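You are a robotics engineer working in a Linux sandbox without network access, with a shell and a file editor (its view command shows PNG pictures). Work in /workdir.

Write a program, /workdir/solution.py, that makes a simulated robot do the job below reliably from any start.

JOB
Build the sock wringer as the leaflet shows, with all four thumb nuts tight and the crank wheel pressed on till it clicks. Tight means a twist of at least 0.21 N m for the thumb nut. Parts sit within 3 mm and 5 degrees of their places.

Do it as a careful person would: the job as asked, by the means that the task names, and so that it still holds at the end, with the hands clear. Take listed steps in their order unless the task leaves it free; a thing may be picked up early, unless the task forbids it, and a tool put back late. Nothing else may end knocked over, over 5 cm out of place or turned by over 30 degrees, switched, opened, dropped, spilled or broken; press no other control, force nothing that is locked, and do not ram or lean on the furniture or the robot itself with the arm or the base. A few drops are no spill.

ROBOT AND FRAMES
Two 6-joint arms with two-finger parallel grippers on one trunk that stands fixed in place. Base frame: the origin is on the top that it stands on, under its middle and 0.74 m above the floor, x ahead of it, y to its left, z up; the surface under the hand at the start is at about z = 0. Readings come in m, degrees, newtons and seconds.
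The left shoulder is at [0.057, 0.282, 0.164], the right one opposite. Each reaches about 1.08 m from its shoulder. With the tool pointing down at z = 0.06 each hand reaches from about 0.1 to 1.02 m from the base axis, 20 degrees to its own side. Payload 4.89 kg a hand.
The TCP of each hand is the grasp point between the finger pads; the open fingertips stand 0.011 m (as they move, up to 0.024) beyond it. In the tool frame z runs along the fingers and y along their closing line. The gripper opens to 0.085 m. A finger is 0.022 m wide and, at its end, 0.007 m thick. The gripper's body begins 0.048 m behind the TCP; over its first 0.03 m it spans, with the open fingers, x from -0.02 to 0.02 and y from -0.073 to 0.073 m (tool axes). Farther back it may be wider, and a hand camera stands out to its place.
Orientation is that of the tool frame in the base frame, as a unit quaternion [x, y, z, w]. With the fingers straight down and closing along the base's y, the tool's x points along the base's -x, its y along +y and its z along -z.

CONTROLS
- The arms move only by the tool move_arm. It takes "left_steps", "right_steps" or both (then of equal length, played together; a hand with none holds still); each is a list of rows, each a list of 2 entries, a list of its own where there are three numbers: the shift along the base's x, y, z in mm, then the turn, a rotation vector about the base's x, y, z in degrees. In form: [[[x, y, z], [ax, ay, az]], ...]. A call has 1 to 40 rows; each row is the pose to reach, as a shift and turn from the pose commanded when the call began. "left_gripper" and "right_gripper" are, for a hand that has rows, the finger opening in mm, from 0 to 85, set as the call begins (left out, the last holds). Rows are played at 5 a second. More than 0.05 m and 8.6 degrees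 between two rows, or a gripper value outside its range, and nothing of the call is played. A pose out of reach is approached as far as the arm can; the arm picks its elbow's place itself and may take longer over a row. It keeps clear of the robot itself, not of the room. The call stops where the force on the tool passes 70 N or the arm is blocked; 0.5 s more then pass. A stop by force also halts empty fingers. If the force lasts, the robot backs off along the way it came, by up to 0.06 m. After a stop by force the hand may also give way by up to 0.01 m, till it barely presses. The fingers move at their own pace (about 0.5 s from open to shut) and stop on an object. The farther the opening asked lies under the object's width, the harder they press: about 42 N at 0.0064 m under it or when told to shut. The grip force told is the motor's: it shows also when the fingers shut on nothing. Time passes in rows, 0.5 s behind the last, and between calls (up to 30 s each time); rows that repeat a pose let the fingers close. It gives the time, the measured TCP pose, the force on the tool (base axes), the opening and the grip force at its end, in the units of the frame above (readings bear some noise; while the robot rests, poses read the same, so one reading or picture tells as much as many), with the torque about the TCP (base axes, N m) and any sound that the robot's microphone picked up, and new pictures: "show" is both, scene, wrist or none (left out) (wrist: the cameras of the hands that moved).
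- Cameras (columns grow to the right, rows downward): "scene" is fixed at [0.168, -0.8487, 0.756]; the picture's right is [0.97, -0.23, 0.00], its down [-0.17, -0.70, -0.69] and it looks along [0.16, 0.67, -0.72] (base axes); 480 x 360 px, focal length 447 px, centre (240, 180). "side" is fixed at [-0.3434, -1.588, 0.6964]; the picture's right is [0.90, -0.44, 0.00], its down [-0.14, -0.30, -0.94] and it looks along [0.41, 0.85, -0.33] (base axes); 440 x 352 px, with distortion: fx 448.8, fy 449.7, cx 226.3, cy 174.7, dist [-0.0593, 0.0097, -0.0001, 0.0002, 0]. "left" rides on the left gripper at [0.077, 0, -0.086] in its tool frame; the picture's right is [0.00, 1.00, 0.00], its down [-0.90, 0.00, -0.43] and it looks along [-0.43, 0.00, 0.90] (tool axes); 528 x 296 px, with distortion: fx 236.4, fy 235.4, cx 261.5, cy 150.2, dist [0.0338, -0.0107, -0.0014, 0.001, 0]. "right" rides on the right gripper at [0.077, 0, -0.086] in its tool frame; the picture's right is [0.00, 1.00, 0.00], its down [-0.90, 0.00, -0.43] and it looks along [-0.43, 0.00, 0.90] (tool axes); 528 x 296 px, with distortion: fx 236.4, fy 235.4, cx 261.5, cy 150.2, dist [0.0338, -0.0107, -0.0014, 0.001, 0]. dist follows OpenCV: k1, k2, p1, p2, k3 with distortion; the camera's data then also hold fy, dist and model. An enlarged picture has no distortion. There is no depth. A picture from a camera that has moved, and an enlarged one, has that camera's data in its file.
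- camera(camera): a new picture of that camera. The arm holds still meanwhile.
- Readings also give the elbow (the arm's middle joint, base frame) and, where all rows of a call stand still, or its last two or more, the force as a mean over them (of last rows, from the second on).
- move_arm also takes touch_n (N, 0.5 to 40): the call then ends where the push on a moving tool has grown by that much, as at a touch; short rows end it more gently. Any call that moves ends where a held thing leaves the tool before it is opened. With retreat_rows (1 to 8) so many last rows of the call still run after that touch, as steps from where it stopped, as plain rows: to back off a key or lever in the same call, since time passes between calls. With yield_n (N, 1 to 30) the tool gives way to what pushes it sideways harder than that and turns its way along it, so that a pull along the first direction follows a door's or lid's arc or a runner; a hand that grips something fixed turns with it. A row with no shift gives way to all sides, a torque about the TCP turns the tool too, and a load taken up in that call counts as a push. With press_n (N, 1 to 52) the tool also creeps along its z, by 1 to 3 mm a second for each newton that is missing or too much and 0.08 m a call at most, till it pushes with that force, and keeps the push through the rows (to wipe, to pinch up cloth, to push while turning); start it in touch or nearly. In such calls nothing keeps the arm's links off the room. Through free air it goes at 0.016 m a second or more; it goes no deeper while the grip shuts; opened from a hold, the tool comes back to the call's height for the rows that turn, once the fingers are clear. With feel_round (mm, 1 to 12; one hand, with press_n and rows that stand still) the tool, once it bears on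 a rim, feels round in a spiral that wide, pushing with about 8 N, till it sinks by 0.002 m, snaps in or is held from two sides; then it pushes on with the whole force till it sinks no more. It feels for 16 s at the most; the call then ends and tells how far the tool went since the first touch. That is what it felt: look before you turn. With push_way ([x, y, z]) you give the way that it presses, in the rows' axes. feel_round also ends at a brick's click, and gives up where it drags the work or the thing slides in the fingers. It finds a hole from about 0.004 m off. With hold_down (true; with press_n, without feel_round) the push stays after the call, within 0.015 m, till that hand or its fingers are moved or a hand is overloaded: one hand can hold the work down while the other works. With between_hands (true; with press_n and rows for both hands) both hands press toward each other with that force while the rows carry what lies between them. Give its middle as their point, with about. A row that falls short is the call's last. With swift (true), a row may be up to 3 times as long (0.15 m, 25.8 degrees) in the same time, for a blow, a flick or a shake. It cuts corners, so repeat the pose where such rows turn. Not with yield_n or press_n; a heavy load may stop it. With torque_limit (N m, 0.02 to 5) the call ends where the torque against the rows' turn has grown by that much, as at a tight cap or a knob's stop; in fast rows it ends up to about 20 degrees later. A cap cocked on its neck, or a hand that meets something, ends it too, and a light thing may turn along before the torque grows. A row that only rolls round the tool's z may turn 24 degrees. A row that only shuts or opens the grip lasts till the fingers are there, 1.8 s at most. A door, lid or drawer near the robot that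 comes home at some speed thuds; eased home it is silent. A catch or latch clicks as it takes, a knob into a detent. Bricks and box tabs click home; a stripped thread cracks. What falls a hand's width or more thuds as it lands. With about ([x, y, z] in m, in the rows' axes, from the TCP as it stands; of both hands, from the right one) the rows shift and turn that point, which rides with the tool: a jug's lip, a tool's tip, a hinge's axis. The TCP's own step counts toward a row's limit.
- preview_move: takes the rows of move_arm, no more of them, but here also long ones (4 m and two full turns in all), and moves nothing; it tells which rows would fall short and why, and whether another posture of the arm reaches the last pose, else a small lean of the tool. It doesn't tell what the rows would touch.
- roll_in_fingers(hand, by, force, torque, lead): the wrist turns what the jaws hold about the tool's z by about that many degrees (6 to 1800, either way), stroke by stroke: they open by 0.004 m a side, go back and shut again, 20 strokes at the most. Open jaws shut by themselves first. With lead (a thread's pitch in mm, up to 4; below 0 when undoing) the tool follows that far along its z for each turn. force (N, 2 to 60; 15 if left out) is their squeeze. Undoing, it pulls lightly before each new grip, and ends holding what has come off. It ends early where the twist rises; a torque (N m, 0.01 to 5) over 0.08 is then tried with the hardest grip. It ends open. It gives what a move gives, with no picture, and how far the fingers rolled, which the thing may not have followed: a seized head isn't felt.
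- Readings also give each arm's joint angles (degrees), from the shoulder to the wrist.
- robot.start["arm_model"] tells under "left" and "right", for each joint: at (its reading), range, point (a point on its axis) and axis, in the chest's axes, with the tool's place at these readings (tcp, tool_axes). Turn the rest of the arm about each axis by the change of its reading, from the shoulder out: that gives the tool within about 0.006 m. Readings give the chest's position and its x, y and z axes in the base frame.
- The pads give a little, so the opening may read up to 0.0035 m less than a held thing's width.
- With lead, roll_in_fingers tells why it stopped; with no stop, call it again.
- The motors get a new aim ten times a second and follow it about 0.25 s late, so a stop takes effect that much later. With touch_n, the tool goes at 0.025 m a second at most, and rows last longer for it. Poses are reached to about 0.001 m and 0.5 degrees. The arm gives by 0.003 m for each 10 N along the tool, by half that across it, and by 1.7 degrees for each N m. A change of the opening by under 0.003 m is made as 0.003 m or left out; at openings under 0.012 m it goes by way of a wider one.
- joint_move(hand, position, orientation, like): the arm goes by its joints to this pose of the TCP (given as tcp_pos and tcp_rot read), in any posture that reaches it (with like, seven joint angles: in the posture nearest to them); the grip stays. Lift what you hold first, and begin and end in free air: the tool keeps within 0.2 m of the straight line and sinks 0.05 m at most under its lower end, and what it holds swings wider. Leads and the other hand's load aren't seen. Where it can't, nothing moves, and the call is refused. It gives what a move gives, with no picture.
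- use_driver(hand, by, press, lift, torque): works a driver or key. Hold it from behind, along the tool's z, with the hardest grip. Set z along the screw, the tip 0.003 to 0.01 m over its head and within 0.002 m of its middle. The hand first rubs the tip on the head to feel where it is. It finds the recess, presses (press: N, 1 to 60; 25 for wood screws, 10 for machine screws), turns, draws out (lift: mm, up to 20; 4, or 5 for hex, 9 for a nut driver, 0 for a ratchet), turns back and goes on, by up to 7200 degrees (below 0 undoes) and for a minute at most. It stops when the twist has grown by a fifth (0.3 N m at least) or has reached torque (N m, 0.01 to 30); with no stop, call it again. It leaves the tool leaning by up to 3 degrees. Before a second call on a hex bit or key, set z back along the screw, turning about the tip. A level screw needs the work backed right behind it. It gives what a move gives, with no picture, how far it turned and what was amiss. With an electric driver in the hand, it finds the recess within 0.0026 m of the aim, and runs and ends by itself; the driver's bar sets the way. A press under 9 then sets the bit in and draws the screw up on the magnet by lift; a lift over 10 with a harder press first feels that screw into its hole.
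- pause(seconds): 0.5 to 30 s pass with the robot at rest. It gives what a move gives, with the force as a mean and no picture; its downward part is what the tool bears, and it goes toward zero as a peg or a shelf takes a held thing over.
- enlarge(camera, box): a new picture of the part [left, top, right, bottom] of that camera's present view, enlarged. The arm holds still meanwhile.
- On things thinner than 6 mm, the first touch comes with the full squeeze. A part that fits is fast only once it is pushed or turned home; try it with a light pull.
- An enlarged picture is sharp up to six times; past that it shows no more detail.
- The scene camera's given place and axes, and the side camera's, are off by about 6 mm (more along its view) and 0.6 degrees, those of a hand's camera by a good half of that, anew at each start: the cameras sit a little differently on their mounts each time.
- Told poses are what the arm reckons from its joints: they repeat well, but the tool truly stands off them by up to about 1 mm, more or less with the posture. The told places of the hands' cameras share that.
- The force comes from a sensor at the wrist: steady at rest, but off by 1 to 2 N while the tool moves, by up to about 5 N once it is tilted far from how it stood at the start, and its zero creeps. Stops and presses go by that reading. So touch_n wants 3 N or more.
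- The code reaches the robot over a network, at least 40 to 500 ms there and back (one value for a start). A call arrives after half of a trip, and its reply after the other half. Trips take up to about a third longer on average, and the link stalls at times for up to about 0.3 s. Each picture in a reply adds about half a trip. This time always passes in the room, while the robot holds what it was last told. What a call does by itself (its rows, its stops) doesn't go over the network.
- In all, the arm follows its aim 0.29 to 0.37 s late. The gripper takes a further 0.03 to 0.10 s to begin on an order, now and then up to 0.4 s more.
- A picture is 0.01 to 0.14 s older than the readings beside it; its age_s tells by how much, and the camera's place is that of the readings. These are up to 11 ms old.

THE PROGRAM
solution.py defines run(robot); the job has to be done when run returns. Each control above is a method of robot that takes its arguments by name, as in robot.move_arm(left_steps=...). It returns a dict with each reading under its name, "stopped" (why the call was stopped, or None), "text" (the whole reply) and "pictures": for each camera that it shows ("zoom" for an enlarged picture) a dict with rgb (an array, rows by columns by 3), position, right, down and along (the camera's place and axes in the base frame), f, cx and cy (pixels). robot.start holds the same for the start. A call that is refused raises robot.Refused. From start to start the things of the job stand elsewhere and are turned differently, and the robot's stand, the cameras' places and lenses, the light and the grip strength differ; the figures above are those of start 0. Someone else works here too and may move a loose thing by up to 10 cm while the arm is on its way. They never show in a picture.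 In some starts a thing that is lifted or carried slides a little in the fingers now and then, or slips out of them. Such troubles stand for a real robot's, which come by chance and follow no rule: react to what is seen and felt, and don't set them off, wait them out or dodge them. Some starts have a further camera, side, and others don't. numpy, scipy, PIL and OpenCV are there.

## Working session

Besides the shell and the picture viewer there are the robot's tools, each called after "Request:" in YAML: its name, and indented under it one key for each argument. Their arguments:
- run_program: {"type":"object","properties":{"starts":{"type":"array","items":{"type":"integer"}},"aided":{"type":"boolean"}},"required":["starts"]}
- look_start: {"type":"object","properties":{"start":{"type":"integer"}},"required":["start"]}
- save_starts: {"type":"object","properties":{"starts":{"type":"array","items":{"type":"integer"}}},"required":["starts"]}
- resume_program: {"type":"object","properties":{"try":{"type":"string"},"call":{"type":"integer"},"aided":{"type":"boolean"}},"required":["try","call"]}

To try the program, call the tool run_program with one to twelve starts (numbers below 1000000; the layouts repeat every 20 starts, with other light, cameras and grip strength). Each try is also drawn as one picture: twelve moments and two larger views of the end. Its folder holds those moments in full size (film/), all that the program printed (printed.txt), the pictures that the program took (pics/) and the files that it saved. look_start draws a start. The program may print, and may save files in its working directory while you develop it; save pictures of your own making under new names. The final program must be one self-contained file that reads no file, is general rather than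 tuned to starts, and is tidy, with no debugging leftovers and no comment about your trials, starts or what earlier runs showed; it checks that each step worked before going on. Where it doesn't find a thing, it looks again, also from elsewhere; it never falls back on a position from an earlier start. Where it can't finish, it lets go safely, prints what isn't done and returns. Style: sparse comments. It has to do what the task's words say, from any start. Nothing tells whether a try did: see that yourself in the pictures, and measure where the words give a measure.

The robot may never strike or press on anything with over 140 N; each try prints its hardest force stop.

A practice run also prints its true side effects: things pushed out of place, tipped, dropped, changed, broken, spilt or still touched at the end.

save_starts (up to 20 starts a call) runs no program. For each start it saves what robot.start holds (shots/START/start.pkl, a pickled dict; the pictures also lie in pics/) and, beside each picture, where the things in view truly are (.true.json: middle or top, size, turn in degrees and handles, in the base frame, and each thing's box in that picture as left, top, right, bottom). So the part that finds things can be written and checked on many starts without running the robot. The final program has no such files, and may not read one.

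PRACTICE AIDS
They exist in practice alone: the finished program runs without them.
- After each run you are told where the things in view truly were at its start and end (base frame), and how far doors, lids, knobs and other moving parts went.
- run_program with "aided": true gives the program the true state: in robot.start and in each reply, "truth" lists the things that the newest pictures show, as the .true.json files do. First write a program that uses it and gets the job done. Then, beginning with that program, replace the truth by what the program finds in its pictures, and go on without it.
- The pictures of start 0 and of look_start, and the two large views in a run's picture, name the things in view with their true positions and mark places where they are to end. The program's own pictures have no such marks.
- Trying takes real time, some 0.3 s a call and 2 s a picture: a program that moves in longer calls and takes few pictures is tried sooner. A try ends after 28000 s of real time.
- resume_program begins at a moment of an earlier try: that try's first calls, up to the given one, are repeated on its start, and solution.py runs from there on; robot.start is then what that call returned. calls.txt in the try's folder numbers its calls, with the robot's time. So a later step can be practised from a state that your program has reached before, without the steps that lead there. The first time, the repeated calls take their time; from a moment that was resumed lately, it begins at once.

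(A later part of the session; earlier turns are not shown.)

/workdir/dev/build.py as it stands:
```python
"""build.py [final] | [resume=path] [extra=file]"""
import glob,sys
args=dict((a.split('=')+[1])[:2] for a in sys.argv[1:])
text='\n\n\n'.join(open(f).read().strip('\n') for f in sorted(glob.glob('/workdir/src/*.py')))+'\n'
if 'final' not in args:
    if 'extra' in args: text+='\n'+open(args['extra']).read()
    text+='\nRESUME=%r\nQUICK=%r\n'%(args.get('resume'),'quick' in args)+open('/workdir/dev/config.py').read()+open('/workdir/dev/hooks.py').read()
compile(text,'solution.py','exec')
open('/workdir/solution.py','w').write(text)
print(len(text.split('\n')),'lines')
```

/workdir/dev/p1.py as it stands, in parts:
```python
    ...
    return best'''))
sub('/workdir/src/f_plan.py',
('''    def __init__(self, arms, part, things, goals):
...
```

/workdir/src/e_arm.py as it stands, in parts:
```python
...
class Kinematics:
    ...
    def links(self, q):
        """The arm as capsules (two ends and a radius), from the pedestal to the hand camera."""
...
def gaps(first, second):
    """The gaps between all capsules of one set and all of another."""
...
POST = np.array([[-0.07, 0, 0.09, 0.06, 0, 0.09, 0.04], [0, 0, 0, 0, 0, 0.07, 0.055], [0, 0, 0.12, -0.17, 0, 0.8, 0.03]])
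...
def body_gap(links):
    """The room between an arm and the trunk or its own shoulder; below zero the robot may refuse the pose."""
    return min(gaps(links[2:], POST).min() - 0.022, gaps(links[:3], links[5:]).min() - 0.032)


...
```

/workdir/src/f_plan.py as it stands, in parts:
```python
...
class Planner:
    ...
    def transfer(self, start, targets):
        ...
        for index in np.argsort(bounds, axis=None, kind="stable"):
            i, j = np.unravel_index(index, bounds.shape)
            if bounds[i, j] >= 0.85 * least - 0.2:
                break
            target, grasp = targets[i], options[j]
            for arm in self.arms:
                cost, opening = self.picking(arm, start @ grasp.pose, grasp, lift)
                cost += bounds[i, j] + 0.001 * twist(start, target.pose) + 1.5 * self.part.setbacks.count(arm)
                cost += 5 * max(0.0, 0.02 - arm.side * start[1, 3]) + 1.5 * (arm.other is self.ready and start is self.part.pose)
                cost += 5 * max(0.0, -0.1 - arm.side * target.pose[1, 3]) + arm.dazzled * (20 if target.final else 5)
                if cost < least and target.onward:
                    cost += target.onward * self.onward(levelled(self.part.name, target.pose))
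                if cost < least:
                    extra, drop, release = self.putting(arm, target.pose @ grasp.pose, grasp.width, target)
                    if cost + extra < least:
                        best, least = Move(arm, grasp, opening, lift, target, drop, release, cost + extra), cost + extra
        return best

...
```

```bash
cd /workdir; cat src/h_job.py
```

```text
# ---------------------------------------------------------------- the job

def seats(places, z, R=np.eye(4)):
    return [placed(R, np.array([x, y, z]) * MM) for x, y in places]


def crank_seat(outward):
    """The crank's place, handle down, on the shaft end that points this way."""
    return frame(np.cross(outward, -EZ), outward, (113 * outward + 83 * EZ) * MM)


ENDS = [(-STUD_X, 0), (STUD_X, 0)]
STUDS = [(-STUD_X, -STUD_Y), (STUD_X, STUD_Y), (-STUD_X, STUD_Y), (STUD_X, -STUD_Y)]
ACROSS, ALONG = turn(EZ, 90), turn(EY, 90)
STEPS = [("drip tray", "tray", seats([(0, 0)], 21)),
         ("lower blocks", "block", seats(ENDS, 34.5, ACROSS)),
         ("lower roller", "lower roller", seats([(0, 0)], 46, ALONG)),
         ("upper blocks", "block", seats(ENDS, 71.5, ACROSS)),
         ("drive roller", "drive roller", seats([(0, 0)], 83, ALONG)),
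         ("keeper plates", "plate", seats(ENDS, 95, ACROSS)),
         ("springs", "spring", seats(STUDS, 108)),
         ("top bridge", "bridge", seats([(0, 0)], 121)),
         ("thumb nuts", "nut", seats(STUDS, 133.5)),
         ("crank wheel", "crank", [crank_seat(EX), crank_seat(-EX)])]
# Parts that no stud guides: how high over its seat each gets a last look, and how far it may be off (mm).
UNGUIDED = {"tray": (9, 2.0), "lower roller": (28, 1.2), "drive roller": (28, 1.2)}
THREADED = ("block", "plate", "spring", "bridge")
# How a part may be put down on its way to standing upright; from a slant it tips the rest of the way.
STANCES = {"block": [turn(axis, degrees) for axis in (EX, EY) for degrees in (90, -90)],
           "plate": [turn(EX, 90)], "spring": [turn(EY, 90)],
           "nut": [turn(EY, degrees) @ turn(EZ, spin) for degrees in (105, 60) for spin in range(0, 360, 30)],
           "crank": [turn(EY, degrees) @ turn(EZ, spin) for degrees in (50, 70) for spin in range(0, 360, 45)]}
SLANTS = {"tray": turn(EY, 65), "bridge": turn(EX, 65)}
LEANS = {"lower roller": 40, "drive roller": 40, "nut": 31, "crank": 62}
SQUEEZE = {"tray": 3, "spring": 5.5}
NUT_TORQUE, PLAY = 0.3, 2.5 * MM


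def density(part):
    """Pixels to the millimetre for a close view; a finer one would show the nut's knurls and no rim."""
    return 3.0 if part.name == "nut" else float(np.clip(0.16 / part.shape.reach, 2.4, 6))


class Job(Bench):
    """Takes the parts one by one and fits them."""

    spot, pressed_on = np.array([0.35, 0, 0]), False

    def vacant(self, name, places):
        seated = [t for t in self.things if t.seat is not None]
        if name == "crank":
            shafts = [t.seat[:3, 2] for t in seated if t.name == "drive roller"]
            places = [seat for seat in places if all(seat[:3, 2] @ shaft > 0 for shaft in shafts)]
        return [seat for seat in places if all(distance(seat, t.seat) > 0.005 for t in seated)]

    @property
    def clicked(self):
        return any("click" in sound or "snap" in sound for sound in self.sounds)

    def undone(self):
        return [step for step in STEPS if self.vacant(*step[1:])] + [("crank's click", None, [])] * (not self.pressed_on)

    # -------------------------------------------------------- choosing

    def goals(self, name, places):
        options = [(seat, 0.0) for seat in self.vacant(name, places)]
        if name == "drive roller":
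            ways = [places[0], places[0] @ turn(EY, 180)]
            efforts = [min(20.0, self.crank_effort(seat[:3, 2])) for seat in ways]
            options = [(seat, effort - min(efforts)) for seat, effort in zip(ways, efforts)]
        goals = []
        for seat, cost in options:
            way, rise, lean = -EZ, ABOVE - apply(seat, SHAPES[name].cloud)[:, 2].min(), LEANS.get(name, 16)
            if name == "crank":
                way, rise = -(self.base.pose @ seat)[:3, 2], 0.03
            goals += [Target(self.base.pose @ seat @ same, way, rise, seat @ same, cost, lean) for same in likenesses(name)]
        return goals

    def crank_effort(self, outward):
        """How hard it will be to press the crank onto the finished wringer from this side."""
        things = [t for t in self.things if not t.loose]
        things += [Thing(name, self.base.pose @ seat) for _, name, places in STEPS[:-1] for seat in places]
        seat = crank_seat(outward)
        crank = Thing("crank", self.base.pose @ seat)
        planner, target = Planner(self.arms.values(), crank, things, []), Target(crank.pose, -crank.pose[:3, 2], 0.03, seat)
        usable = [g for g in grasps("crank") if tilt(g.pose) < 62 and tilt(crank.pose @ g.pose) < 47]
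        efforts = [planner.putting(arm, crank.pose @ g.pose, g.width, target)[0] + tilt(g.pose) / 30
                   + 3 * (arm is not self.lookers(-1)[0]) for arm in self.arms.values() for g in usable[::2]]
        return planner.pressing()[0] + min(efforts)

    def stagings(self, part, stances, upright):
        """Targets on free spots, from where the part is taken anew."""
        targets = []
        for (rank, spot), stance in itertools.product(enumerate(self.spots(part)), stances):
            no_gain = angle(stance[2, :3], part.pose[2, :3]) < 25
            if upright or not no_gain or np.linalg.norm(spot - part.pose[:3, 3]) > 0.05:
                for yaw in range(0, 360, 30):
                    T = resting(part.shape, turn(EZ, yaw) @ stance, *spot[:2], self.ground(*spot[:2]))
                    cost = 2.5 + 0.15 * rank + 3 * no_gain * part.setbacks.count("moved")
                    targets.append(Target(T, -EZ, 0.05, cost=cost, onward=upright * (1 if no_gain else 0.3)))
        return targets

    def turn_over(self, part):
        """The first move for a flat part that lies upside down: onto a slant, or to where it can be taken for that."""
        slants, shifts = [], []
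        for yaw, x, y, cost in self.beds(part):
            upright, slant, over = (resting(part.shape, turn(EZ, yaw) @ R, x, y, self.ground(x, y))
                                    for R in (np.eye(4), SLANTS[part.name], OVER))
            slants.append(Target(slant, -EZ, 0.05, cost=cost, lean=62, landing=upright))
            shifts.append(Target(over, -EZ, 0.05, cost=cost, onward=0.5))
        planner = Planner(self.arms.values(), part, self.things, slants)
        return planner.transfer(part.pose, slants) or planner.transfer(part.pose, shifts)

    def choose(self, parts, goals, ready=None):
        """The part that is easiest to bring to one of the goals, with its first move. A `ready` arm is favoured."""
        name, options = parts[0].name, []
        planners = [Planner(self.arms.values(), part, self.things, goals, ready) for part in parts]
        if self.on_stud(name, parts[0].pose):
            below = [replace(goal, lean=1) for goal in goals if distance(goal.pose, parts[0].pose) < 0.025]
            return parts[0], planners[0].transfer(parts[0].pose, below)
        uprights = [ALONG] if "roller" in name else [same for same in likenesses(name) if same[0, 0] > 0.99]
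        for stances in (None, uprights, STANCES.get(name, [])):
            for planner in planners:
                targets = goals if stances is None else self.stagings(planner.part, stances, stances is uprights)
                options.append((planner.part, planner.transfer(planner.part.pose, targets)))
            options = [option for option in options if option[1]]
            if any(stances is not None or move.cost < 3.5 for _, move in options):
                break
        if options:
            return min(options, key=lambda option: option[1].cost)
        part = parts[0]
        if name in SLANTS and part.pose[2, 2] < 0.7:
            return part, self.turn_over(part)
        return part, planners[0].transfer(part.pose, self.stagings(part, [placed(part.pose, (0, 0, 0))], False))

    # -------------------------------------------------------- taking

    def approach(self, part, move, goals):
        """Brings a hand over a part and makes sure of its pose. Gives the move that suits it then."""
        arm, views = move.arm, []
        self.park(arm.other)
        grasp = part.pose @ move.grasp.pose
        over = placed(aligning(grasp[:3, 2], -EZ) @ grasp, grasp[:3, 3] + max(0.13, move.lift + 0.03) * EZ)
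        for T in sorted([over @ shift(y=side * 0.08) for side in (1, -1)], key=lambda T: distance(T, arm.pose)):
            if not views:
                with suppress(Blocked):
                    self.travel(arm, T, move.opening, [grasp])
                    views.append(arm.look(part.corners(0.008), density(part)))
        for _ in range(4):
            grasp = part.pose @ move.grasp.pose
            self.travel(arm, grasp @ shift(z=-HOVER), move.opening, [grasp])
            if self.over_base(part):
                self.sight_base([arm.look(self.base.corners(0.005), 2.4)])
            views.append(arm.look(part.corners(0.008), density(part)))
            if not self.inspect(part, views):
                self.things.remove(part)
                arm.failed.append(grasp)
                raise Failure(f"the {part.name} is not where it was")
            for _ in range(10):
                _, move = self.choose([part], goals, arm)
                if move is None or move.arm is not arm:
                    part.setbacks.append(arm)
                    return None
                grasp = part.pose @ move.grasp.pose
                if twist(grasp, arm.pose) > 40 or arm.reaches(grasp):
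                    break
                arm.failed.append(grasp)
            if distance(grasp @ shift(z=-HOVER), arm.pose) < 0.03 and twist(grasp, arm.pose) < 16:
                return move
        return None

    def take(self, part, move):
        arm, grasp, width = move.arm, part.pose @ move.grasp.pose, move.grasp.width
        arm.failed.append(grasp)
        arm.go(grasp @ shift(z=-HOVER), move.opening)
        arm.align(grasp @ shift(z=-0.045))
        if arm.probe(0.045 * grasp[:3, 2], 7, 4 * MM):
            if distance(arm.pose, grasp) > 2 * MM:
                arm.withdraw(move.opening, 0.08)
                raise Failure(f"the hand met something on its way to the {part.name}")
            arm.go(arm.pose @ shift(z=-0.7 * MM))
        arm.grip(width - SQUEEZE.get(part.name, 8) * MM)
        if abs(arm.opening - width + MM) > 3.5 * MM:
            arm.withdraw(move.opening)
            raise Failure(f"the {part.name} was not gripped")
        arm.failed.pop()
        arm.held, arm.hold, arm.taken = part, inv(arm.pose) @ part.pose, (arm.aim, move)

    def lift(self, move):
        arm, lifted = move.arm, moved(move.arm.aim, LIFT * EZ)
        if move.lift <= LIFT and not self.over_base(arm.held):
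            arm.follow([lifted, lifted @ shift(z=-0.045)], speed=0.4)
        elif arm.probe(move.lift * EZ, 12, 3 * MM):
            raise Failure(f"the {arm.held.name} is stuck")

    def check_hold(self, arm):
        """Measures how the part sits in the fingers, for it may have slid."""
        part, tool = arm.held, arm.pose
        view = arm.look(part.corners(0.01), 1.5 * density(part))
        if not arm.holding:
            raise Failure(f"the {part.name} slipped out of the fingers")
        best = fit(part.shape, part.pose, [view], (), (1.2, 0.7, 0.5), stiffness((0.3, 0.3, 0.15), (0.2, 0.5, 0.2), tool))
        starts = [nudged(part.pose, np.r_[-down * EZ, np.radians(degrees) * tool[:3, 1]])
                  for down, degrees in itertools.product((0, 0.004, 0.008), (0, -7, 7))]
        fits = [fit(part.shape, T, [view], prior=stiffness((1.5, 0.3, 4), (0.3, 6, 0.3), tool)) for T in starts]
        # Parts slide down rather than sideways, and a shadow beside an edge can pass for that edge.
        slid = max(fits, key=lambda f: f.support - 60 * abs((f.pose - part.pose)[:3, 3] @ np.cross(EZ, tool[:3, 1])))
        best = slid if slid.support > best.support + 0.1 else best
        if best.support < 0.15 or distance(best.pose, part.pose) > 0.008 or twist(best.pose, part.pose) > 12:
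            raise Failure(f"the {part.name} has slid too far in the fingers")
        part.pose, arm.hold = best.pose, inv(tool) @ best.pose

    # -------------------------------------------------------- putting

    def aim_at(self, arm, target, short):
        """Measures the hold and the base, and lines the part up `short` metres before its target."""
        self.check_hold(arm)
        if target.final:
            self.sight_base([arm.look(self.base.corners(0.005), 2.4)])
            target.pose = self.base.pose @ target.seat
        arm.align(moved(target.pose @ inv(arm.hold), -short * target.way))

    @staticmethod
    def left_to_go(arm, target):
        return float((target.pose - arm.held.pose)[:3, 3] @ target.way)

    def put(self, move):
        """Carries the held part to its target and lets go of it there."""
        arm, part, target = move.arm, move.arm.held, move.target
        seat_it = {"nut": self.perch, "crank": self.slip_on}.get(part.name, self.thread)
        if part.name in UNGUIDED or not target.final:
            seat_it = self.lay
        T = target.pose @ inv(arm.hold)
        self.travel(arm, moved(T, -target.rise * target.way), then=[T])
        for _ in range(3):
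            self.aim_at(arm, target, target.rise)
            if seat_it(move):
                break
            arm.go(moved(arm.aim, (self.left_to_go(arm, target) - target.rise) * target.way), speed=0.3)
        else:
            raise Failure(f"the {part.name} did not go into its place")
        arm.failed, arm.other.failed = [], []
        if self.on_stud(part.name, part.pose):
            part.pose = shift(*part.pose[:3, 3])
            return self.tighten(move) if tilt(arm.pose) < 4 else arm.withdraw(move.release)
        part.pose, part.seat = levelled(part.name, target.pose if target.landing is None else target.landing), target.seat
        arm.withdraw(move.release)
        if not target.final:
            part.setbacks.append("moved")
        else:
            view = arm.look(part.corners(0.02), density(part))
            if part.name in UNGUIDED:
                self.sight_base([view])
            self.verify(part, [view])

    def lay(self, move):
        arm, target = move.arm, move.target
        short = UNGUIDED[arm.held.name][0] * MM if target.final else 0.008
        if not arm.probe((self.left_to_go(arm, target) - short) * target.way, 10, 4 * MM):
            if target.final:
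                self.aim_at(arm, target, short)
            arm.probe((short + 0.003) * target.way, 4)
        return self.left_to_go(arm, target) < (2 if target.final else 5) * MM

    def thread(self, move):
        """Lowers a part over its studs, feeling round wherever it catches."""
        arm, target = move.arm, move.target
        for yaw in (0, 0, 0, 0.7, -1.4):
            if yaw:
                arm.go(placed(turn(EZ, yaw) @ arm.aim, arm.aim[:3, 3] + MM * EZ))
            arm.probe((self.left_to_go(arm, target) - (move.drop or -0.003)) * target.way, 5, 3 * MM)
            if self.left_to_go(arm, target) > move.drop + 2.5 * MM:
                on_tips = apply(arm.held.pose, arm.held.shape.cloud)[:, 2].min() > (LEDGE + 4) * MM
                arm.press(target.way, 7, feel_round=4 if on_tips else 2)
            if self.left_to_go(arm, target) <= move.drop + 2.5 * MM:
                return True
        return False

    def perch(self, move):
        """Sets a nut over the tip of its stud, down to the thread."""
        arm, target = move.arm, move.target
        arm.probe((self.left_to_go(arm, target) - 0.002) * target.way, 4, 1.5 * MM)
        arm.press(target.way, 5, feel_round=3)
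        return 3.5 * MM < self.left_to_go(arm, target) < 7.5 * MM and self.on_stud("nut", arm.held.pose)

    def tighten(self, move):
        """Turns a nut down its stud till it is tight. One that jams on the way is undone again."""
        arm, target, part, wide = move.arm, move.target, move.arm.held, move.grasp.width + 2 * MM
        left, axis = self.left_to_go(arm, target), part.pose[:2, 3]
        for _ in range(6):
            degrees, tight = arm.roll(1800, NUT_TORQUE)
            left -= degrees / 360 * MM
            if tight or arm.opening < wide:
                break
            upright = aligning(part.pose[:3, 2], EZ) @ part.pose
            arm.align(placed(upright, (*axis, target.pose[2, 3] + max(left, 0))) @ inv(arm.hold))
        if tight and left > 2.5 * MM:
            for _ in range(4):
                if arm.opening > wide:
                    arm.roll(-1800, 1.5 * NUT_TORQUE)
        arm.withdraw(move.release)
        if not tight or left > 2.5 * MM:
            raise Failure("the nut did not run down its thread")
        part.pose, part.seat = self.base.pose @ target.seat, target.seat

    def slip_on(self, move):
        """Slides the crank onto the shaft as far as it goes freely."""
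        arm, target = move.arm, move.target
        self.sounds.clear()
        for _ in range(3):
            arm.probe((self.left_to_go(arm, target) + 0.004) * target.way, 6, 1.5 * MM)
            if self.left_to_go(arm, target) < 3 * MM:
                return True
            arm.press(target.way, 8, feel_round=4)
        return False

    def steady(self, arm, T):
        """Takes hold of the wringer by the bridge's handle."""
        self.travel(arm, T @ shift(z=-0.06), 0.03, [T])
        arm.engaged = True
        if arm.probe(0.06 * T[:3, 2], 8, 4 * MM) and distance(arm.pose, T) > 0.005:
            raise Failure("the hand met something on its way to the bridge")
        arm.grip(0)

    def press_crank(self):
        """Presses on the wheel's face till it clicks, while the other hand holds the wringer."""
        crank = self.named("crank")[0]
        self.spot = crank.pose[:3, 3]
        _, arm, press, grasp, hold = Planner(self.arms.values(), crank, self.things, []).pressing()
        if arm is None:
            raise Failure("no way to press the crank was found")
        way = -crank.pose[:3, 2]
        self.steady(arm.other, hold)
        self.travel(arm, moved(press, -0.01 * way) @ shift(z=-0.06), PRESS_OPENING, [press])
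        arm.engaged = True
        if arm.probe(0.06 * press[:3, 2], 8, 4 * MM):
            raise Failure("the hand met something on its way to the crank")
        if not arm.probe(0.022 * way, 6):
            self.things.remove(crank)
            raise Failure("the crank is off its shaft")
        arm.press(way, 30)
        for force in (45, 52, 52, 52):
            if not self.clicked and distance(arm.pose, press) < 0.018:
                arm.press(way, force)
        slid = (arm.pose - press)[:3, 3] * (1, 1, 0)
        self.move_base(moved(self.base.pose, slid - PLAY * way))
        arm.go(moved(arm.aim, -0.024 * way), speed=0.15)
        arm.align(moved(press, slid - 0.01 * way))
        if not self.clicked:
            raise Failure("the crank did not click")
        self.centre_roller(arm, moved(grasp, slid), way)
        self.pressed_on = True
        arm.other.withdraw(0.03, 0.06)

    def centre_roller(self, arm, grasp, way):
        """The press has pushed the drive roller to the end of its play: draws it back by the wheel."""
        arm.grip(0.068)
        if arm.probe((grasp - arm.aim)[:3, 3], 6, 3 * MM) and distance(arm.pose, grasp) > 3 * MM:
            raise Failure("the hand met something on its way to the crank's rim")
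        arm.grip(0.05)
        arm.go(arm.pose)
        middle, left = moved(arm.pose, -PLAY * way), PLAY
        for _ in range(3):
            if left > 0.8 * MM:
                arm.probe(-left * way, 8, 0.6 * MM)
                left = (arm.pose - middle)[:3, 3] @ way
        arm.withdraw(0.068)
        if left > 1.8 * MM:
            raise Failure("the drive roller did not slide back")

    def verify(self, part, views):
        """Checks that a part sits in its seat; if not, it counts as loose again."""
        others = self.others(part)
        fitted = refine(KINDS[part.name], part.pose, views, others, thorough=True)
        off = np.abs((fitted.pose - part.pose)[:3, 3] @ self.base.pose[:3, :3]) / MM
        lean = 90 - abs(90 - angle(fitted.pose[:3, 2], part.pose[:3, 2]))
        slack = 1 + 0.3 * part.setbacks.count("seat")
        if part.name in UNGUIDED:
            wrong = off[0] > UNGUIDED[part.name][1] * slack or off[1] > 2.5 or off[2] > 3 or lean > 2 * slack
        else:
            wrong = off.max() > (12 if part.name == "crank" else 5) * slack
        if wrong and fitted.support > max(0.55, judge(part.shape, part.pose, views, others).support + 0.08):
            part.pose, part.seat = levelled(part.name, fitted.pose), None
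            part.setbacks.append("seat")
        elif part.name == "drive roller" and fitted.pose[:3, 2] @ part.pose[:3, 2] < 0:
            part.pose, part.seat = part.pose @ OVER, part.seat @ OVER
        elif part.name == "tray" and faced("tray", fitted.pose, views, others)[2, 2] < 0:
            part.pose, part.seat = part.pose @ OVER, None

    # -------------------------------------------------------- setbacks

    def put_back(self, arm):
        """Empties a hand: what it still holds goes back to where it was taken."""
        part, (origin, move) = arm.held, arm.taken
        if arm.holding and self.on_stud(part.name, part.pose):
            return arm.withdraw(move.opening, 0.07)
        with suppress(Failure):
            if arm.holding and np.linalg.norm((arm.pose - origin)[:2, 3]) > 0.002:
                self.travel(arm, moved(origin, max(move.lift, 0.04) * EZ))
        with suppress(Failure):
            if arm.holding:
                arm.probe((origin[2, 3] - arm.aim[2, 3] - 0.003) * EZ, 5, 3 * MM)
        if not arm.holding:
            self.things.remove(part)
        self.spot = part.pose[:3, 3]
        arm.withdraw(move.opening, 0.07)

    def free_hands(self):
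        for arm in self.arms.values():
            with suppress(Failure):
                if arm.engaged:
                    arm.withdraw(max(arm.opening, 0.03), 0.06)
        for arm in self.arms.values():
            with suppress(Failure):
                if arm.held:
                    self.put_back(arm)

    def recover(self):
        """Empties the hands, then looks over the wringer and the spot where something went wrong."""
        self.free_hands()
        for view in self.look_over(self.base.pose[:3, 3]):
            self.find_base(view)
        with suppress(Failure):
            self.examine(self.spot)
        if self.missing():
            self.update(self.look_over(self.spot))

    def hunt(self, name):
        """Looks for a part all over the table, and then more closely on the wringer and the boards."""
        self.search([name], STATIONS)
        places = [apply(t.pose, (x, 0, 0)) for t in self.things for x in (0.07, -0.07) if t is self.base or t.name in BOARDS]
        for point in sorted(places, key=lambda point: np.linalg.norm(point - self.spot)):
            with suppress(Failure):
                if name in self.missing():
                    self.examine(point)
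        self.search([name], FURTHER)

    def adopt(self, name, places):
        """A part that is found down on its studs, or the crank on its shaft, counts as fitted."""
        for part, goal in itertools.product(self.named(name), self.goals(name, places)):
            off, turned = distance(part.pose, goal.pose) / MM, twist(part.pose, goal.pose)
            if name == "crank":
                off, turned = off / 3, angle(part.pose[:3, 2], goal.pose[:3, 2]) / 2
            if part.loose and off < 3.5 and turned < 12:
                part.pose, part.seat = goal.pose, goal.seat
                return True
        return False

    def advance(self, name, places):
        """Takes one part a move further."""
        if name in self.missing():
            self.hunt(name)
        if name in (*THREADED, "crank") and self.adopt(name, places):
            return
        parts, goals = [t for t in self.named(name) if t.loose], self.goals(name, places)
        if not parts:
            raise Stop(f"no {name} was found")
        parts = [t for t in parts if self.on_stud(name, t.pose)] or [t for t in parts if self.over_base(t)] or parts
        part, move = self.choose(parts, goals)
        self.spot = part.pose[:3, 3]
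        if move is None:
            raise Failure(f"no way to take the {name} was found")
        arm = move.arm
        try:
            move = self.approach(part, move, goals)
            if move:
                self.take(part, move)
                if self.on_stud(name, part.pose):
                    return self.tighten(move)
                self.lift(move)
                self.put(move)
        except Blocked:
            part.setbacks.append(arm)
            raise

    def build(self):
        self.survey()
        tries = collections.Counter()
        while self.undone():
            title, name, places = self.undone()[0]
            tries[title] += 1
            if tries[title] > 8 + 5 * len(places):
                raise Stop(f"the {title} could not be fitted")
            try:
                self.advance(name, places) if name else self.press_crank()
            except Failure as trouble:
                print(f"Setback with the {title}: {trouble}.")
                self.recover()

    def finish(self):
        self.free_hands()
        for arm in self.arms.values():
            with suppress(Failure):
                self.park(arm)


def run(robot):
    job = Job(robot)
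    try:
        job.build()
        print("The wringer is built: four nuts are tight and the crank has clicked.")
    except (Failure, Stop) as trouble:
        print(f"Stopped: {trouble}. Not done: {', '.join(step[0] for step in job.undone())}.")
    job.finish()
```

```bash
cd /workdir; cat src/g_bench.py; cat dev/t97.py; cat dev/t89.py
```

```text
# ---------------------------------------------------------------- the table and what lies on it

TABLE = np.array([(-0.1, -0.7), (0.62, 0.7)])
TABLE_TOP = np.column_stack([TABLE, (0.005, 0.04)])
FAR_SIDE = np.array([(0.5, -0.3), (0.75, 0.3)])
STATIONS = [(0.42, -0.4), (0.33, -0.1), (0.42, 0.22), (0.19, 0.17)]
FURTHER = [(0.16, 0.0), (0.19, -0.25), (0.3, 0.5), (0.25, -0.55), (0.45, 0.02)]


def believed(fitted, name):
    if name in FIXTURES:
        return fitted.support > 0.3 and fitted.score > 0.62
    return fitted.support > 0.42 and fitted.score > 0.8


class Bench:
    """What is known of the things on the table, and the looking that keeps it true."""

    def __init__(self, robot):
        readings, self.sounds = dict(robot.start), set()
        self.arms = {name: Arm(robot, name, readings, self.sounds) for name in ("right", "left")}
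        self.arms["right"].other, self.arms["left"].other = self.arms["left"], self.arms["right"]
        self.things = []

    def named(self, name):
        return [t for t in self.things if t.name == name]

    @property
    def base(self):
        return self.named("base")[0]

    def others(self, *without):
        return [(t.shape, t.pose) for t in self.things if t not in without]

    def ground(self, x, y, inset=0.0):
        spots, boards = np.stack([x, y, 0 * x], -1), [t for t in self.things if t.name in BOARDS]
        within = [(np.abs(apply(inv(t.pose), spots)) < t.shape.high - inset)[..., :2].all(-1) for t in boards]
        return BOARD * MM * np.any(within, 0)

    def missing(self):
        return [name for name, kind in KINDS.items() if len(self.named(name)) < kind.count]

    def travel(self, arm, T, opening=None, then=()):
        """Takes a hand to a pose, with the other arm clear of that and of the poses that come then."""
        goal, other = arm.joints(T), arm.other
        if goal is None:
            raise Blocked("a pose is out of reach")
        obstacles, speed = Obstacles([t for t in self.things if t is not arm.held]), 0.7 if arm.held else 1.0
        needed = [arm.links(q) for q in map(arm.joints, [T, *then]) if q is not None]
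        stands = [other.angles] + ([] if other.held or other.engaged else PARKS)
        stands = [(i, q) for i, q in enumerate(stands) if all(clear_of_arm(links, other.links(q)) for links in needed)]
        here = arm.joints(arm.pose)
        here, now = arm.angles if here is None else here, other.links(other.angles)
        # The other arm stays, or steps aside at once, or only after this one has drawn back.
        for tries, wait, (moves, stand) in itertools.product((0, 80), (here, PARKS[0]), stands):
            if wait is not here and not moves:
                continue
            legs = [(arm, here, wait, now, opening)] * (wait is not here)
            legs += [(other, other.angles, stand, arm.links(wait), None)] * (moves > 0)
            legs += [(arm, wait, goal, other.links(stand), opening)]
            paths = list(itertools.takewhile(bool, (route(*leg, obstacles, tries) for leg in legs)))
            if len(paths) == len(legs):
                for (mover, *_, width), path in zip(legs, paths):
                    mover.follow(path, width, speed)
                return
        raise Blocked("no clear way was found")

    def park(self, arm):
        if not any(np.abs(arm.angles - park).max() < 3 for park in PARKS):
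            self.travel(arm, arm.tool(PARKS[0]))

    def hover(self, arm, eye, sight=-EZ):
        """Brings a hand's camera to a place from where it has a free view along `sight`."""
        R = aligning(-EZ, sight) @ turn(EY, 12) @ DOWN
        self.park(arm.other)
        self.travel(arm, moved(R, eye - apply(R, arm.camera[:3, 3])), 0.085)

    def lookers(self, y):
        """The arms whose cameras are not dazzled, the one on this side first."""
        arms = sorted(self.arms.values(), key=lambda arm: -arm.side * y)
        return [arm for arm in arms if not arm.dazzled] or arms

    def look_round(self, box):
        """Views of a box from several sides, all by one hand."""
        middle = box.mean(0)
        for arm in self.lookers(middle[1]):
            views = []
            for offset in np.array([(-0.13, 0, 0.33), (-0.02, 0.13, 0.33), (0.09, 0, 0.34), (-0.02, -0.13, 0.33)]):
                with suppress(Blocked):
                    self.hover(arm, middle + offset, -offset)
                    views.append(arm.look(list(itertools.product(*box.T)), 1.9))
            if len(views) > 1:
                return views
        raise Blocked("no hand gets a view")

    def overviews(self, stations, z=0.45, ahead=0.45, density=1.55):
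        """Wide views from high over the stations, or from as near to them as a hand gets."""
        views = []
        for station in stations:
            for arm in self.lookers(station[1]):
                out = station - arm.shoulder[:2]
                x, y = arm.shoulder[:2] + out * min(1.0, 0.6 / np.linalg.norm(out))
                with suppress(Blocked):
                    self.hover(arm, (x, y, z))
                    view = arm.look([(x + a * z, y + b * z, 0) for a in (-0.33, ahead) for b in (-0.93, 0.93)], density)
                    arm.dazzled = bool((view.rgb.min(-1) > 245).mean() > 0.35)
                    if arm.other.dazzled or not arm.dazzled:
                        views.append(view)
                        break
        return views

    def find(self, names, views, region=TABLE):
        """Adds the things of these kinds that the views show and that are not yet known."""
        for name in [name for name in names if region is FAR_SIDE or name != "leaflet"]:
            count = KINDS[name].count - len(self.named(name))
            ground = (lambda x, y: 0.0) if name in FIXTURES else self.ground
            for found in detect(name, views, region, ground, self.others(), count) if count else ():
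                if believed(found, name):
                    self.things.append(Thing(name, self.settled(name, found, views, self.others())))

    def sort_boards(self, views):
        """The two boards differ only a little in length, so both ways to name them are weighed."""
        boards = [t for t in self.things if t.name in BOARDS]
        options = [[(name, refine(KINDS[name], t.pose, views, self.others(*boards))) for name, t in zip(names, boards)]
                   for names in (BOARDS, BOARDS[::-1])]
        for thing, (name, fitted) in zip(boards, max(options, key=lambda option: sum(f.support for _, f in option))):
            thing.name, thing.pose = name, fitted.pose

    def find_anyhow(self, views, box):
        """Adds the missing parts that lie within a box, at whatever height and slant."""
        for name in [name for name in self.missing() if name not in FIXTURES]:
            while views and name in self.missing():
                found = locate(KINDS[name], views, box, self.others())
                if not believed(found, name) or found.support < 0.5:
                    break
                if name in FACES and found.pose[2, 2] < 0:
                    found.pose = found.pose @ OVER  # only a close look tells which side is up
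                self.things.append(Thing(name, self.settled(name, found, views, self.others())))

    def settled(self, name, fitted, views, others):
        """A fitted pose, kept above the ground, and laid flat on it if the views bear that out as well."""
        shape, T = SHAPES[name], fitted.pose
        views = showing(views, T, shape)
        if self.on_stud(name, T):
            return shift(*T[:3, 3])
        if name in FIXTURES or not views:
            return T
        sight = sum(unit(v.eye - T[:3, 3]) for v in views)
        if KINDS[name].round and abs(T[2, 2]) < 0.7:
            up = unit(EZ - T[2, 2] * T[:3, 2])
        else:
            k = np.argmax(np.abs(T[2, :3]))
            up = T[:3, k] * np.sign(T[2, k])
        flat = resting(shape, aligning(up, EZ) @ T, *T[:2, 3], self.ground(*T[:2, 3]))
        sunk = flat[2, 3] - T[2, 3]
        if angle(up, EZ) < 15 and sunk > -0.012:
            flat = fit(shape, moved(flat, sight * (1, 1, 0) * sunk / sight[2]), views, others, (2, 1.2, 0.7, 0.5), FLAT)
            if flat.support > 0.85 * fitted.support or angle(up, EZ) < 2.5 and abs(sunk) < 2 * MM:
                T = flat.pose
        x, y, z = apply(T, shape.cloud).T
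        return levelled(name, moved(T, sight / sight[2] * max(0.0, (self.ground(x, y, 0.004) - z).max())))

    def calibrate(self, arm):
        arm.go(placed(arm.pose, (*arm.pose[:2, 3], max(0.38, arm.pose[2, 3]))), 0.085)
        for park in PARKS:
            if arm.calibrate():
                return
            with suppress(Blocked):
                self.travel(arm, arm.tool(park))
        raise Failure(f"the {arm.name} camera does not show the fingers")

    def survey(self):
        for arm in self.arms.values():
            self.calibrate(arm)
        for station in ((0.5, -0.05), (0.45, -0.15), (0.52, 0.05)):
            self.things = []
            self.find(["leaflet"], self.overviews([station], 0.55, 1, 0.5), FAR_SIDE)
            views = self.overviews(STATIONS)
            self.find(FIXTURES, views)
            self.sort_boards(views)
            self.find(self.missing(), views)
            self.find_anyhow([v for v in views if v.eye[1] < 0], np.minimum(TABLE_TOP, (1, 0.05, 1)))
            self.find_anyhow([v for v in views if v.eye[1] > 0], np.maximum(TABLE_TOP, (-1, 0, 0)))
            self.search(self.missing(), FURTHER)
            if self.named("base") and self.named("leaflet"):
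                return
        raise Failure("the base and the leaflet were not found")

    def search(self, names, stations):
        """Looks from one station after another till no thing of these kinds is missing."""
        for station in stations:
            if set(names) & set(self.missing()):
                views = self.overviews([station])
                self.update(views)
                self.find_anyhow(views, TABLE_TOP)

    def examine(self, point):
        """Looks at a spot from several sides and finds all that lies there anew."""
        box = point * (1, 1, 0) + [(-0.12, -0.12, 0), (0.12, 0.12, 0.16)]
        views = self.look_round(box)
        if np.linalg.norm(point[:2] - self.base.pose[:2, 3]) < 0.15:
            self.sight_base(views)
        self.update(views)
        self.find_anyhow(views, box)

    def update(self, views):
        """Forgets the loose things that the views show to be gone, and finds them anew."""
        for thing in [t for t in self.things if t.loose and not any(t is arm.held for arm in self.arms.values())]:
            kind, others = KINDS[thing.name], self.others(thing)
            clear = [v for v in views if self.in_sight(thing, v)]
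            if clear:
                fitted = refine(kind, thing.pose, clear, others)
                if fitted.support < 0.6:
                    fitted = refine(kind, thing.pose, clear, others, thorough=True)
                if not believed(fitted, thing.name):
                    self.things.remove(thing)
                elif judge(kind.shape, thing.pose, clear, others).support < 0.8 * fitted.support:
                    thing.pose = self.settled(thing.name, fitted, clear, others)
        self.find([name for name in self.missing() if name not in FIXTURES], views)

    def in_sight(self, thing, view):
        faces = view.faces(thing.shape, thing.pose)
        seen = view.inside(view.project(faces)) & view.unhidden(faces, self.others(thing))
        return len(faces) > 0 and seen.mean() > 0.8 and angle(view.eye - thing.pose[:3, 3], EZ) < 50

    def inspect(self, part, views):
        """Fits a loose part to close views. Tells whether it is still there."""
        kind, others = KINDS[part.name], self.others(part)
        fitted = refine(kind, part.pose, views, others, thorough=True)
        if fitted.support < 0.7:
            box = part.pose[:3, 3] + np.array([[-0.025], [0.025]])
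            fitted = max(fitted, locate(kind, views, box, others), key=lambda f: f.score)
        if part.name in FACES:
            fitted = refine(kind, faced(part.name, fitted.pose, views, others), views, others)
        T = self.settled(part.name, fitted, views, others)
        # The newest view is the one that the hand goes in from, so it has the last word.
        last = max((fit(kind.shape, T, views[-1:], others, (4, 2.5, 1.5, 1, 0.6)[first:], stiffness((spread, spread, 0.03), 0.03))
                    for first, spread in ((2, 1), (0, 3))), key=lambda f: f.support)
        # Glare can hide a part's colour, so clear edges alone will do.
        there = any(f.support > 0.55 or believed(rate(kind, f, views[-1:], others), part.name)
                    for f in (last, judge(kind.shape, fitted.pose, views[-1:], others)))
        if there:
            part.pose = placed(T, last.pose[:3, 3]) if last.support > 0.42 else T
        return there

    def move_base(self, T):
        self.base.pose = T
        for thing in self.things:
            if thing.seat is not None:
                thing.pose = T @ thing.seat

    def over_base(self, part):
        return (np.abs(apply(inv(self.base.pose), part.pose[:3, 3])) < self.base.shape.high + 0.005)[:2].all()

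    def on_stud(self, name, T):
        """Whether this is a nut that sits on a stud. Its thread may have caught, so it must not be lifted."""
        if name != "nut" or not self.named("base"):
            return False
        x, y, z = np.abs(apply(inv(self.base.pose), T[:3, 3])) / MM
        return np.hypot(x - STUD_X, y - STUD_Y) < 7 and abs(z - STUD_TOP) < 10

    def stack(self):
        """The base with the parts that have no play on it as one shape, and all else."""
        members = [t for t in self.things if t.seat is not None and t.name in ("block", "plate", "bridge")]
        group = Group([(self.base.shape, np.eye(4))] + [(t.shape, t.seat) for t in members])
        return group, self.others(self.base, *members)

    def sight_base(self, views):
        """Trims the base's pose by the views, or finds that it has been pushed a little."""
        (shape, others), start = self.stack(), moved(self.base.pose, -self.base.pose[2, 3] * EZ)
        fitted = fit(shape, start, views, others, (2.5, 1.5, 1, 0.7, 0.5), stiffness((0.9, 0.9, 0.3), (0.05, 0.05, 0.3)))
        if fitted.support < 0.6:
            pushed = fit(shape, start, views, others, (7, 5, 3, 2, 1.2, 0.7, 0.5), FLAT)
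            fitted = pushed if pushed.support > fitted.support + 0.12 else fitted
        if fitted.support < 0.33:
            raise Failure("the base is not where it was")
        self.move_base(placed(turn(EZ, heading(fitted.pose[:3, 0])), fitted.pose[:3, 3]))

    def find_base(self, view):
        """Finds the base again, with what is on it, near where it stood."""
        old, shape = self.base.pose, self.stack()[0]
        region = old[:2, 3] + np.array([[-0.13], [0.13]])
        hints = sorted(search(KINDS["base"], view, region, lambda x, y: 0.0, ()), key=lambda hint: -hint[0])
        starts = [T if T[:3, 0] @ old[:3, 0] > 0 else T @ turn(EZ, 180) for _, T in hints[:6]]
        fits = [fit(shape, T, [view], (), (8, 5, 3, 1.5, 1, 0.6), FLAT) for T in [moved(old, -old[2, 3] * EZ), *starts]]
        best = max(fits, key=lambda f: f.support)
        if best.support > 0.3:
            self.move_base(best.pose)

    def look_over(self, point):
        return self.overviews([np.clip(point[:2], (0.14, -0.58), (0.47, 0.58))])

    def grid(self, part):
        """Places where a part would lie well within the table, whose middle the leaflet marks."""
        grid = np.array([(x, y, 0.004) for x in np.arange(0.16, 0.47, 0.02) for y in np.arange(-0.5, 0.5, 0.02)])
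        return grid[np.abs(grid[:, 1] - self.named("leaflet")[0].pose[1, 3]) + part.shape.reach < 0.53]

    def spots(self, part):
        """Free, flat places to put a part down on, the best first."""
        grid = self.grid(part)
        room = np.full(len(grid), 0.13)
        for thing in self.things:
            if thing.name in BOARDS:
                own = np.abs(apply(inv(thing.pose), grid)[:, :2]) - thing.shape.high[:2]
                edge = np.abs(own.max(1)) if thing.name == "parts board" else own.max(1)
                room[edge < part.shape.reach + 0.006] = 0
            elif thing is not part:
                low = apply(thing.pose, thing.shape.cloud[::3])
                room = np.minimum(room, cKDTree(low[:, :2]).query(grid[:, :2])[0] - 0.04 * (thing.name == "leaflet"))
        merit = room - 0.06 * np.linalg.norm(grid[:, :2] - (0.3, part.pose[1, 3] / 2), axis=1)
        spots = []
        for i in np.argsort(-merit):
            if room[i] > part.shape.reach + 0.01 and all(np.linalg.norm(grid[i] - s) > 0.12 for s in spots):
                spots.append(grid[i])
        return spots[:3]

    def beds(self, part):
        """Headings and places in which a flat part can lie with room all round, each with a cost."""
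        things = [t for t in self.things if t is not part and t.name not in BOARDS]
        taken = cKDTree(np.vstack([apply(t.pose, t.shape.cloud[::3])[:, :2] for t in things]))
        grid, beds = self.grid(part), []
        for yaw in range(0, 180, 30):
            x, y, _ = (grid[:, None] + apply(turn(EZ, yaw), 1.15 * part.shape.cloud[::len(part.shape.cloud) // 60])).T
            room = taken.query(np.dstack([x, y]))[0].min(0) * (np.ptp(self.ground(x, y), axis=0) == 0)
            costs = 40 * np.maximum(0.05 - room, 0) + 2 * np.linalg.norm(grid[:, :2] - (0.35, part.pose[1, 3]), axis=1)
            costs[room < 0.012] = np.inf
            for _ in range(6):
                i = costs.argmin()
                beds += [(yaw + end, *grid[i, :2], costs[i]) for end in (0, 180) if costs[i] < np.inf]
                costs[np.linalg.norm(grid - grid[i], axis=1) < 0.07] = np.inf
        return beds
exec(open('/workdir/dev/fin.py').read())
def scene172():
    R,job=surveyed('045_start172'); job.things=[t for t in job.things if t.name in FIXTURES]; seat_upto(job,'crank')
    cache='/workdir/data/p172.pkl'
    if not os.path.exists(cache):
        views=[R.view(i,'right') for i in range(181,185)]; job.sight_base(views); job.update(views); job.find_anyhow(views,np.array([(0.2,-0.25,0),(0.45,0,0.16)]))
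        pickle.dump((job.base.pose,job.named('crank')[0].pose),open(cache,'wb')); job.things.remove(job.named('crank')[0])
    B,T=load(cache); job.move_base(B); part=Thing('crank',T); job.things.append(part); return R,job,part,STEPS[9][2]
def scene169():
    R,job=surveyed('045_start169'); job.things=[t for t in job.things if t.name in FIXTURES]; seat_upto(job,'crank'); job.things.remove(job.named('nut')[0])
    cache='/workdir/data/p169.pkl'
    if not os.path.exists(cache):
        views=[R.view(i,'left') for i in range(146,149)]; job.find(['nut'],views); job.find_anyhow(views,np.array([(0,-0.1,0),(0.2,0.1,0.1)]))
        pickle.dump([t.pose for t in job.named('nut') if t.loose][0],open(cache,'wb')); job.things=[t for t in job.things if not t.loose]
    part=Thing('nut',load(cache)); job.things.append(part); return R,job,part,STEPS[8][2]
if __name__=='__main__':
  for sc in (scene172,scene169):
    R,job,part,places=sc(); print(part.name,show(part.pose),'tilt',angle(part.pose[:3,2],EZ),'base',show(job.base.pose))
    goals=job.goals(part.name,places); P=Planner(job.arms.values(),part,job.things,goals); lift=P.lift(part.pose); print('lift',lift)
    for a in job.arms.values():
        rows=[]
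        for g in grasps(part.name):
            T=part.pose@g.pose
            if tilt(T)<85:
                q=a.joints(T); rows.append((P.picking(a,T,g,lift)[0],tilt(T),g.width,None if q is None else body_gap(a.links(q)),P.sweep(T,round(g.width/MM)+6,T[:3,2],HOVER),heading(T[:3,2])))
        ok=[r for r in rows if r[0]<np.inf]; print(a.name,len(rows),'feasible',len(ok),np.round(sorted(ok)[:4],3))
        print('  best body gap',np.round(sorted([r for r in rows if r[3] is not None and r[4]>0],key=lambda r:-r[3])[:5],3))
    print(brief(job.choose([part],goals)[1]))
exec(open('/workdir/dev/t63.py').read().split("if __name__=='__main__':\n  for s in map")[0])
for s in map(int,sys.argv[1:]):
    runs=[os.path.basename(r) for r in sorted(glob.glob('/workdir/runs/03[4-7]*')) if int(r.split('start')[1])%20==s]
    job=first_job(runs[-1]); t=time.time(); o=whole(job); print(s,'%.0fs'%(time.time()-t),' || '.join(o),flush=True)
```

```bash
cd /workdir; python3 - <<'E'
import sys; sys.path.insert(0,'/workdir/dev'); from sub import sub
sub('/workdir/src/e_arm.py',
('''    return min(gaps(links[2:], POST).min() - 0.022, gaps(links[:3], links[5:]).min() - 0.032)''',
'''    margins = np.array([0.022] * 7 + [0.002, 0.022])  # the fingers may come nearer than the rest
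    return min((gaps(links[2:], POST).min(1) - margins).min(), gaps(links[:3], links[5:]).min() - 0.032)'''))
sub('/workdir/src/f_plan.py',
('''                cost += 5 * max(0.0, 0.02 - arm.side * start[1, 3]) + 1.5 * (arm.other is self.ready and start is self.part.pose)
''','''                cost += 1.5 * (arm.other is self.ready and start is self.part.pose)
                cost += 5 * max(0.0, 0.02 - arm.side * start[1, 3])
'''))
E
python3 dev/build.py; cat dev/fin.py | head -60; time python3 dev/t97.py
```

```text
2652 lines
"""views of a final-build try, stitched from its enlargements"""
exec(open('/workdir/dev/lib.py').read())
import json
def looks(run):
    d=glob.glob(f'/workdir/runs/{run}*')[0]; calls=[l.split() for l in open(d+'/calls.txt') if l[0].isdigit()]
    files=iter(sorted(glob.glob(d+'/pics/*_zoom.png'),key=lambda f:int(os.path.basename(f).split('_')[0])))
    groups=[];cur=[]
    for c in calls:
        if c[-1]=='enlarge': cur.append((int(c[0]),float(c[1]),next(files)))
        elif cur: groups.append(cur); cur=[]
    if cur: groups.append(cur)
    return groups
def tile(f):
    j=json.load(open(f[:-4]+'.json')); j['rgb']=np.array(Image.open(f).convert('RGB')); return j
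def fview(x): return View([tile(f) for _,_,f in x],MOUNT)
MOUNT=np.eye(4)
def small(v,w=620,h=400,gamma=0.75):
    im=(255*(v.rgb/255.)**gamma).astype('u1'); s=min(w/im.shape[1],h/im.shape[0]); return cv2.resize(im,None,fx=s,fy=s,interpolation=cv2.INTER_AREA)
class Replay:
    def __init__(self,run):
        self.G=looks(run); s=int(run.split('start')[1]); r=_R(); r.start=load(f'/workdir/shots/{s}/start.pkl'); self.job=Job(r)
        self.truth=json.load(open(f'/workdir/shots/{s}/pics/000_scene.true.json'))['things']
        cache=f'/workdir/data/mount_{run}.pkl'
        if os.path.exists(cache): ms=load(cache)
        else:
            ms={}
            for i,n in enumerate(('right','left')):
                v=View([tile(f) for _,_,f in self.G[i]],np.eye(4)); tool=v.pose@inv(self.job.arms[n].camera); pads=find_pads(v,tool)
                print(n,'pads',pads.support); ms[n]=inv(v.pose)@tool@inv(pads.pose)@v.pose
            pickle.dump(ms,open(cache,'wb'))
        for n in ms: self.job.arms[n].mount=ms[n]
    def view(self,i,arm,opening=85):
        A=self.job.arms[arm]; tiles=[tile(f) for _,_,f in self.G[i]]; tool=camera_pose(tiles[0])@inv(A.camera)
        v=View(tiles,A.mount,[(hand_shape(opening,True),tool)]); v.tool=tool; return v
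def surveyed(run):
    R=Replay(run); job=R.job; cache=f'/workdir/data/things_{run}.pkl'
    if os.path.exists(cache): job.things=[Thing(*t) for t in load(cache)]
    else:
        job.find(['leaflet'],[R.view(2,'right')],FAR_SIDE); views=[R.view(i,a) for i,a in zip(range(3,7),('right','right','left','left'))]
        job.find(FIXTURES,views); job.sort_boards(views); job.find(job.missing(),views)
        pickle.dump([(t.name,t.pose) for t in job.things],open(cache,'wb'))
    for a in job.arms.values(): a.readings[a.name+'_joint angles']=np.insert(PARKS[0],2,0)
    return R,job
def seat_upto(job,name,keep=0):
    for _,n,places in STEPS:
        if n==name: break
        for seat in places:
            part=next((t for t in job.named(n) if t.loose),None)
            if part is None: part=Thing(n,seat); job.things.append(part)
            part.seat=seat; part.pose=job.base.pose@seat
crank [ 344.78 -129.47   18.59] ypr[ 48.71 -29.41 177.31] tilt 150.4775982299376 base [342.2   16.81   0.07] ypr[88.36  0.    0.  ]
lift 0.025
right 536 feasible 15 [[ 0.234 14.623  0.054  0.083  0.004 38.352]
 [ 0.284 16.15   0.054  0.081  0.005 24.897]
 [ 0.316 16.15   0.054  0.08   0.004 24.897]
 [ 0.353 19.041  0.054  0.074  0.004 16.342]]
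  best body gap [[ 0.234 14.623  0.054  0.083  0.004 38.352]
 [ 0.879 14.623  0.054  0.083  0.001 38.352]
 [ 2.701 14.979  0.054  0.082  0.001 53.487]
 [ 1.507 14.979  0.054  0.082  0.001 53.487]
 [ 0.284 16.15   0.054  0.081  0.005 24.897]]
left 536 feasible 19 [[ 0.874 14.623  0.054  0.106  0.004 38.352]
 [ 0.894 29.522  0.054  0.078  0.005 43.236]
 [ 0.936 16.15   0.054  0.105  0.005 24.897]
 [ 0.939 29.522  0.054  0.078  0.004 43.236]]
  best body gap [[ 0.874 14.623  0.054  0.106  0.004 38.352]
 [ 0.936 16.15   0.054  0.105  0.005 24.897]
 [ 1.511 14.623  0.054  0.105  0.001 38.352]
 [ 0.962 16.15   0.054  0.105  0.004 24.897]
 [ 1.62  14.979  0.054  0.104  0.001 53.487]]
Move(right w54 o66 rel66 drop0 cost3.98 stage lean16)
nut [73.91 20.76 15.79] ypr[ 88.44  87.77 180.  ] tilt 92.23494952956736 base [344.5  -31.02   0.  ] ypr[89.97 -0.   -0.  ]
lift 0.025
right 938 feasible 12 [[   4.803   44.76     0.028   -0.013    0.005 -106.626]
 [   5.007   44.76     0.028   -0.015    0.003 -106.626]
 [   5.328   44.76     0.028   -0.013    0.005 -106.626]
 [   5.532   44.76     0.028   -0.015    0.003 -106.626]]
  best body gap [[     inf   58.911    0.028   -0.004    0.003 -100.253]
 [     inf   58.911    0.028   -0.006    0.001 -100.253]
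 [     inf   57.765    0.028   -0.008    0.005  -91.561]
 [     inf   58.911    0.028   -0.01     0.003  -82.87 ]
 [     inf   57.765    0.028   -0.01     0.005  -91.561]]
left 938 feasible 0 []
  best body gap [[     inf   45.044    0.015   -0.019    0.005  176.206]
 [     inf   45.044    0.015   -0.019    0.005  176.206]
 [     inf   39.742    0.028   -0.028    0.002 -134.193]
 [     inf   39.742    0.028   -0.028    0.002 -134.193]
 [     inf   39.742    0.028   -0.031    0.    -134.193]]
Move(right w28 o40 rel40 drop0 cost10.77 stage lean33)
real	0m14.587s
user	0m13.810s
sys	0m0.536s
```

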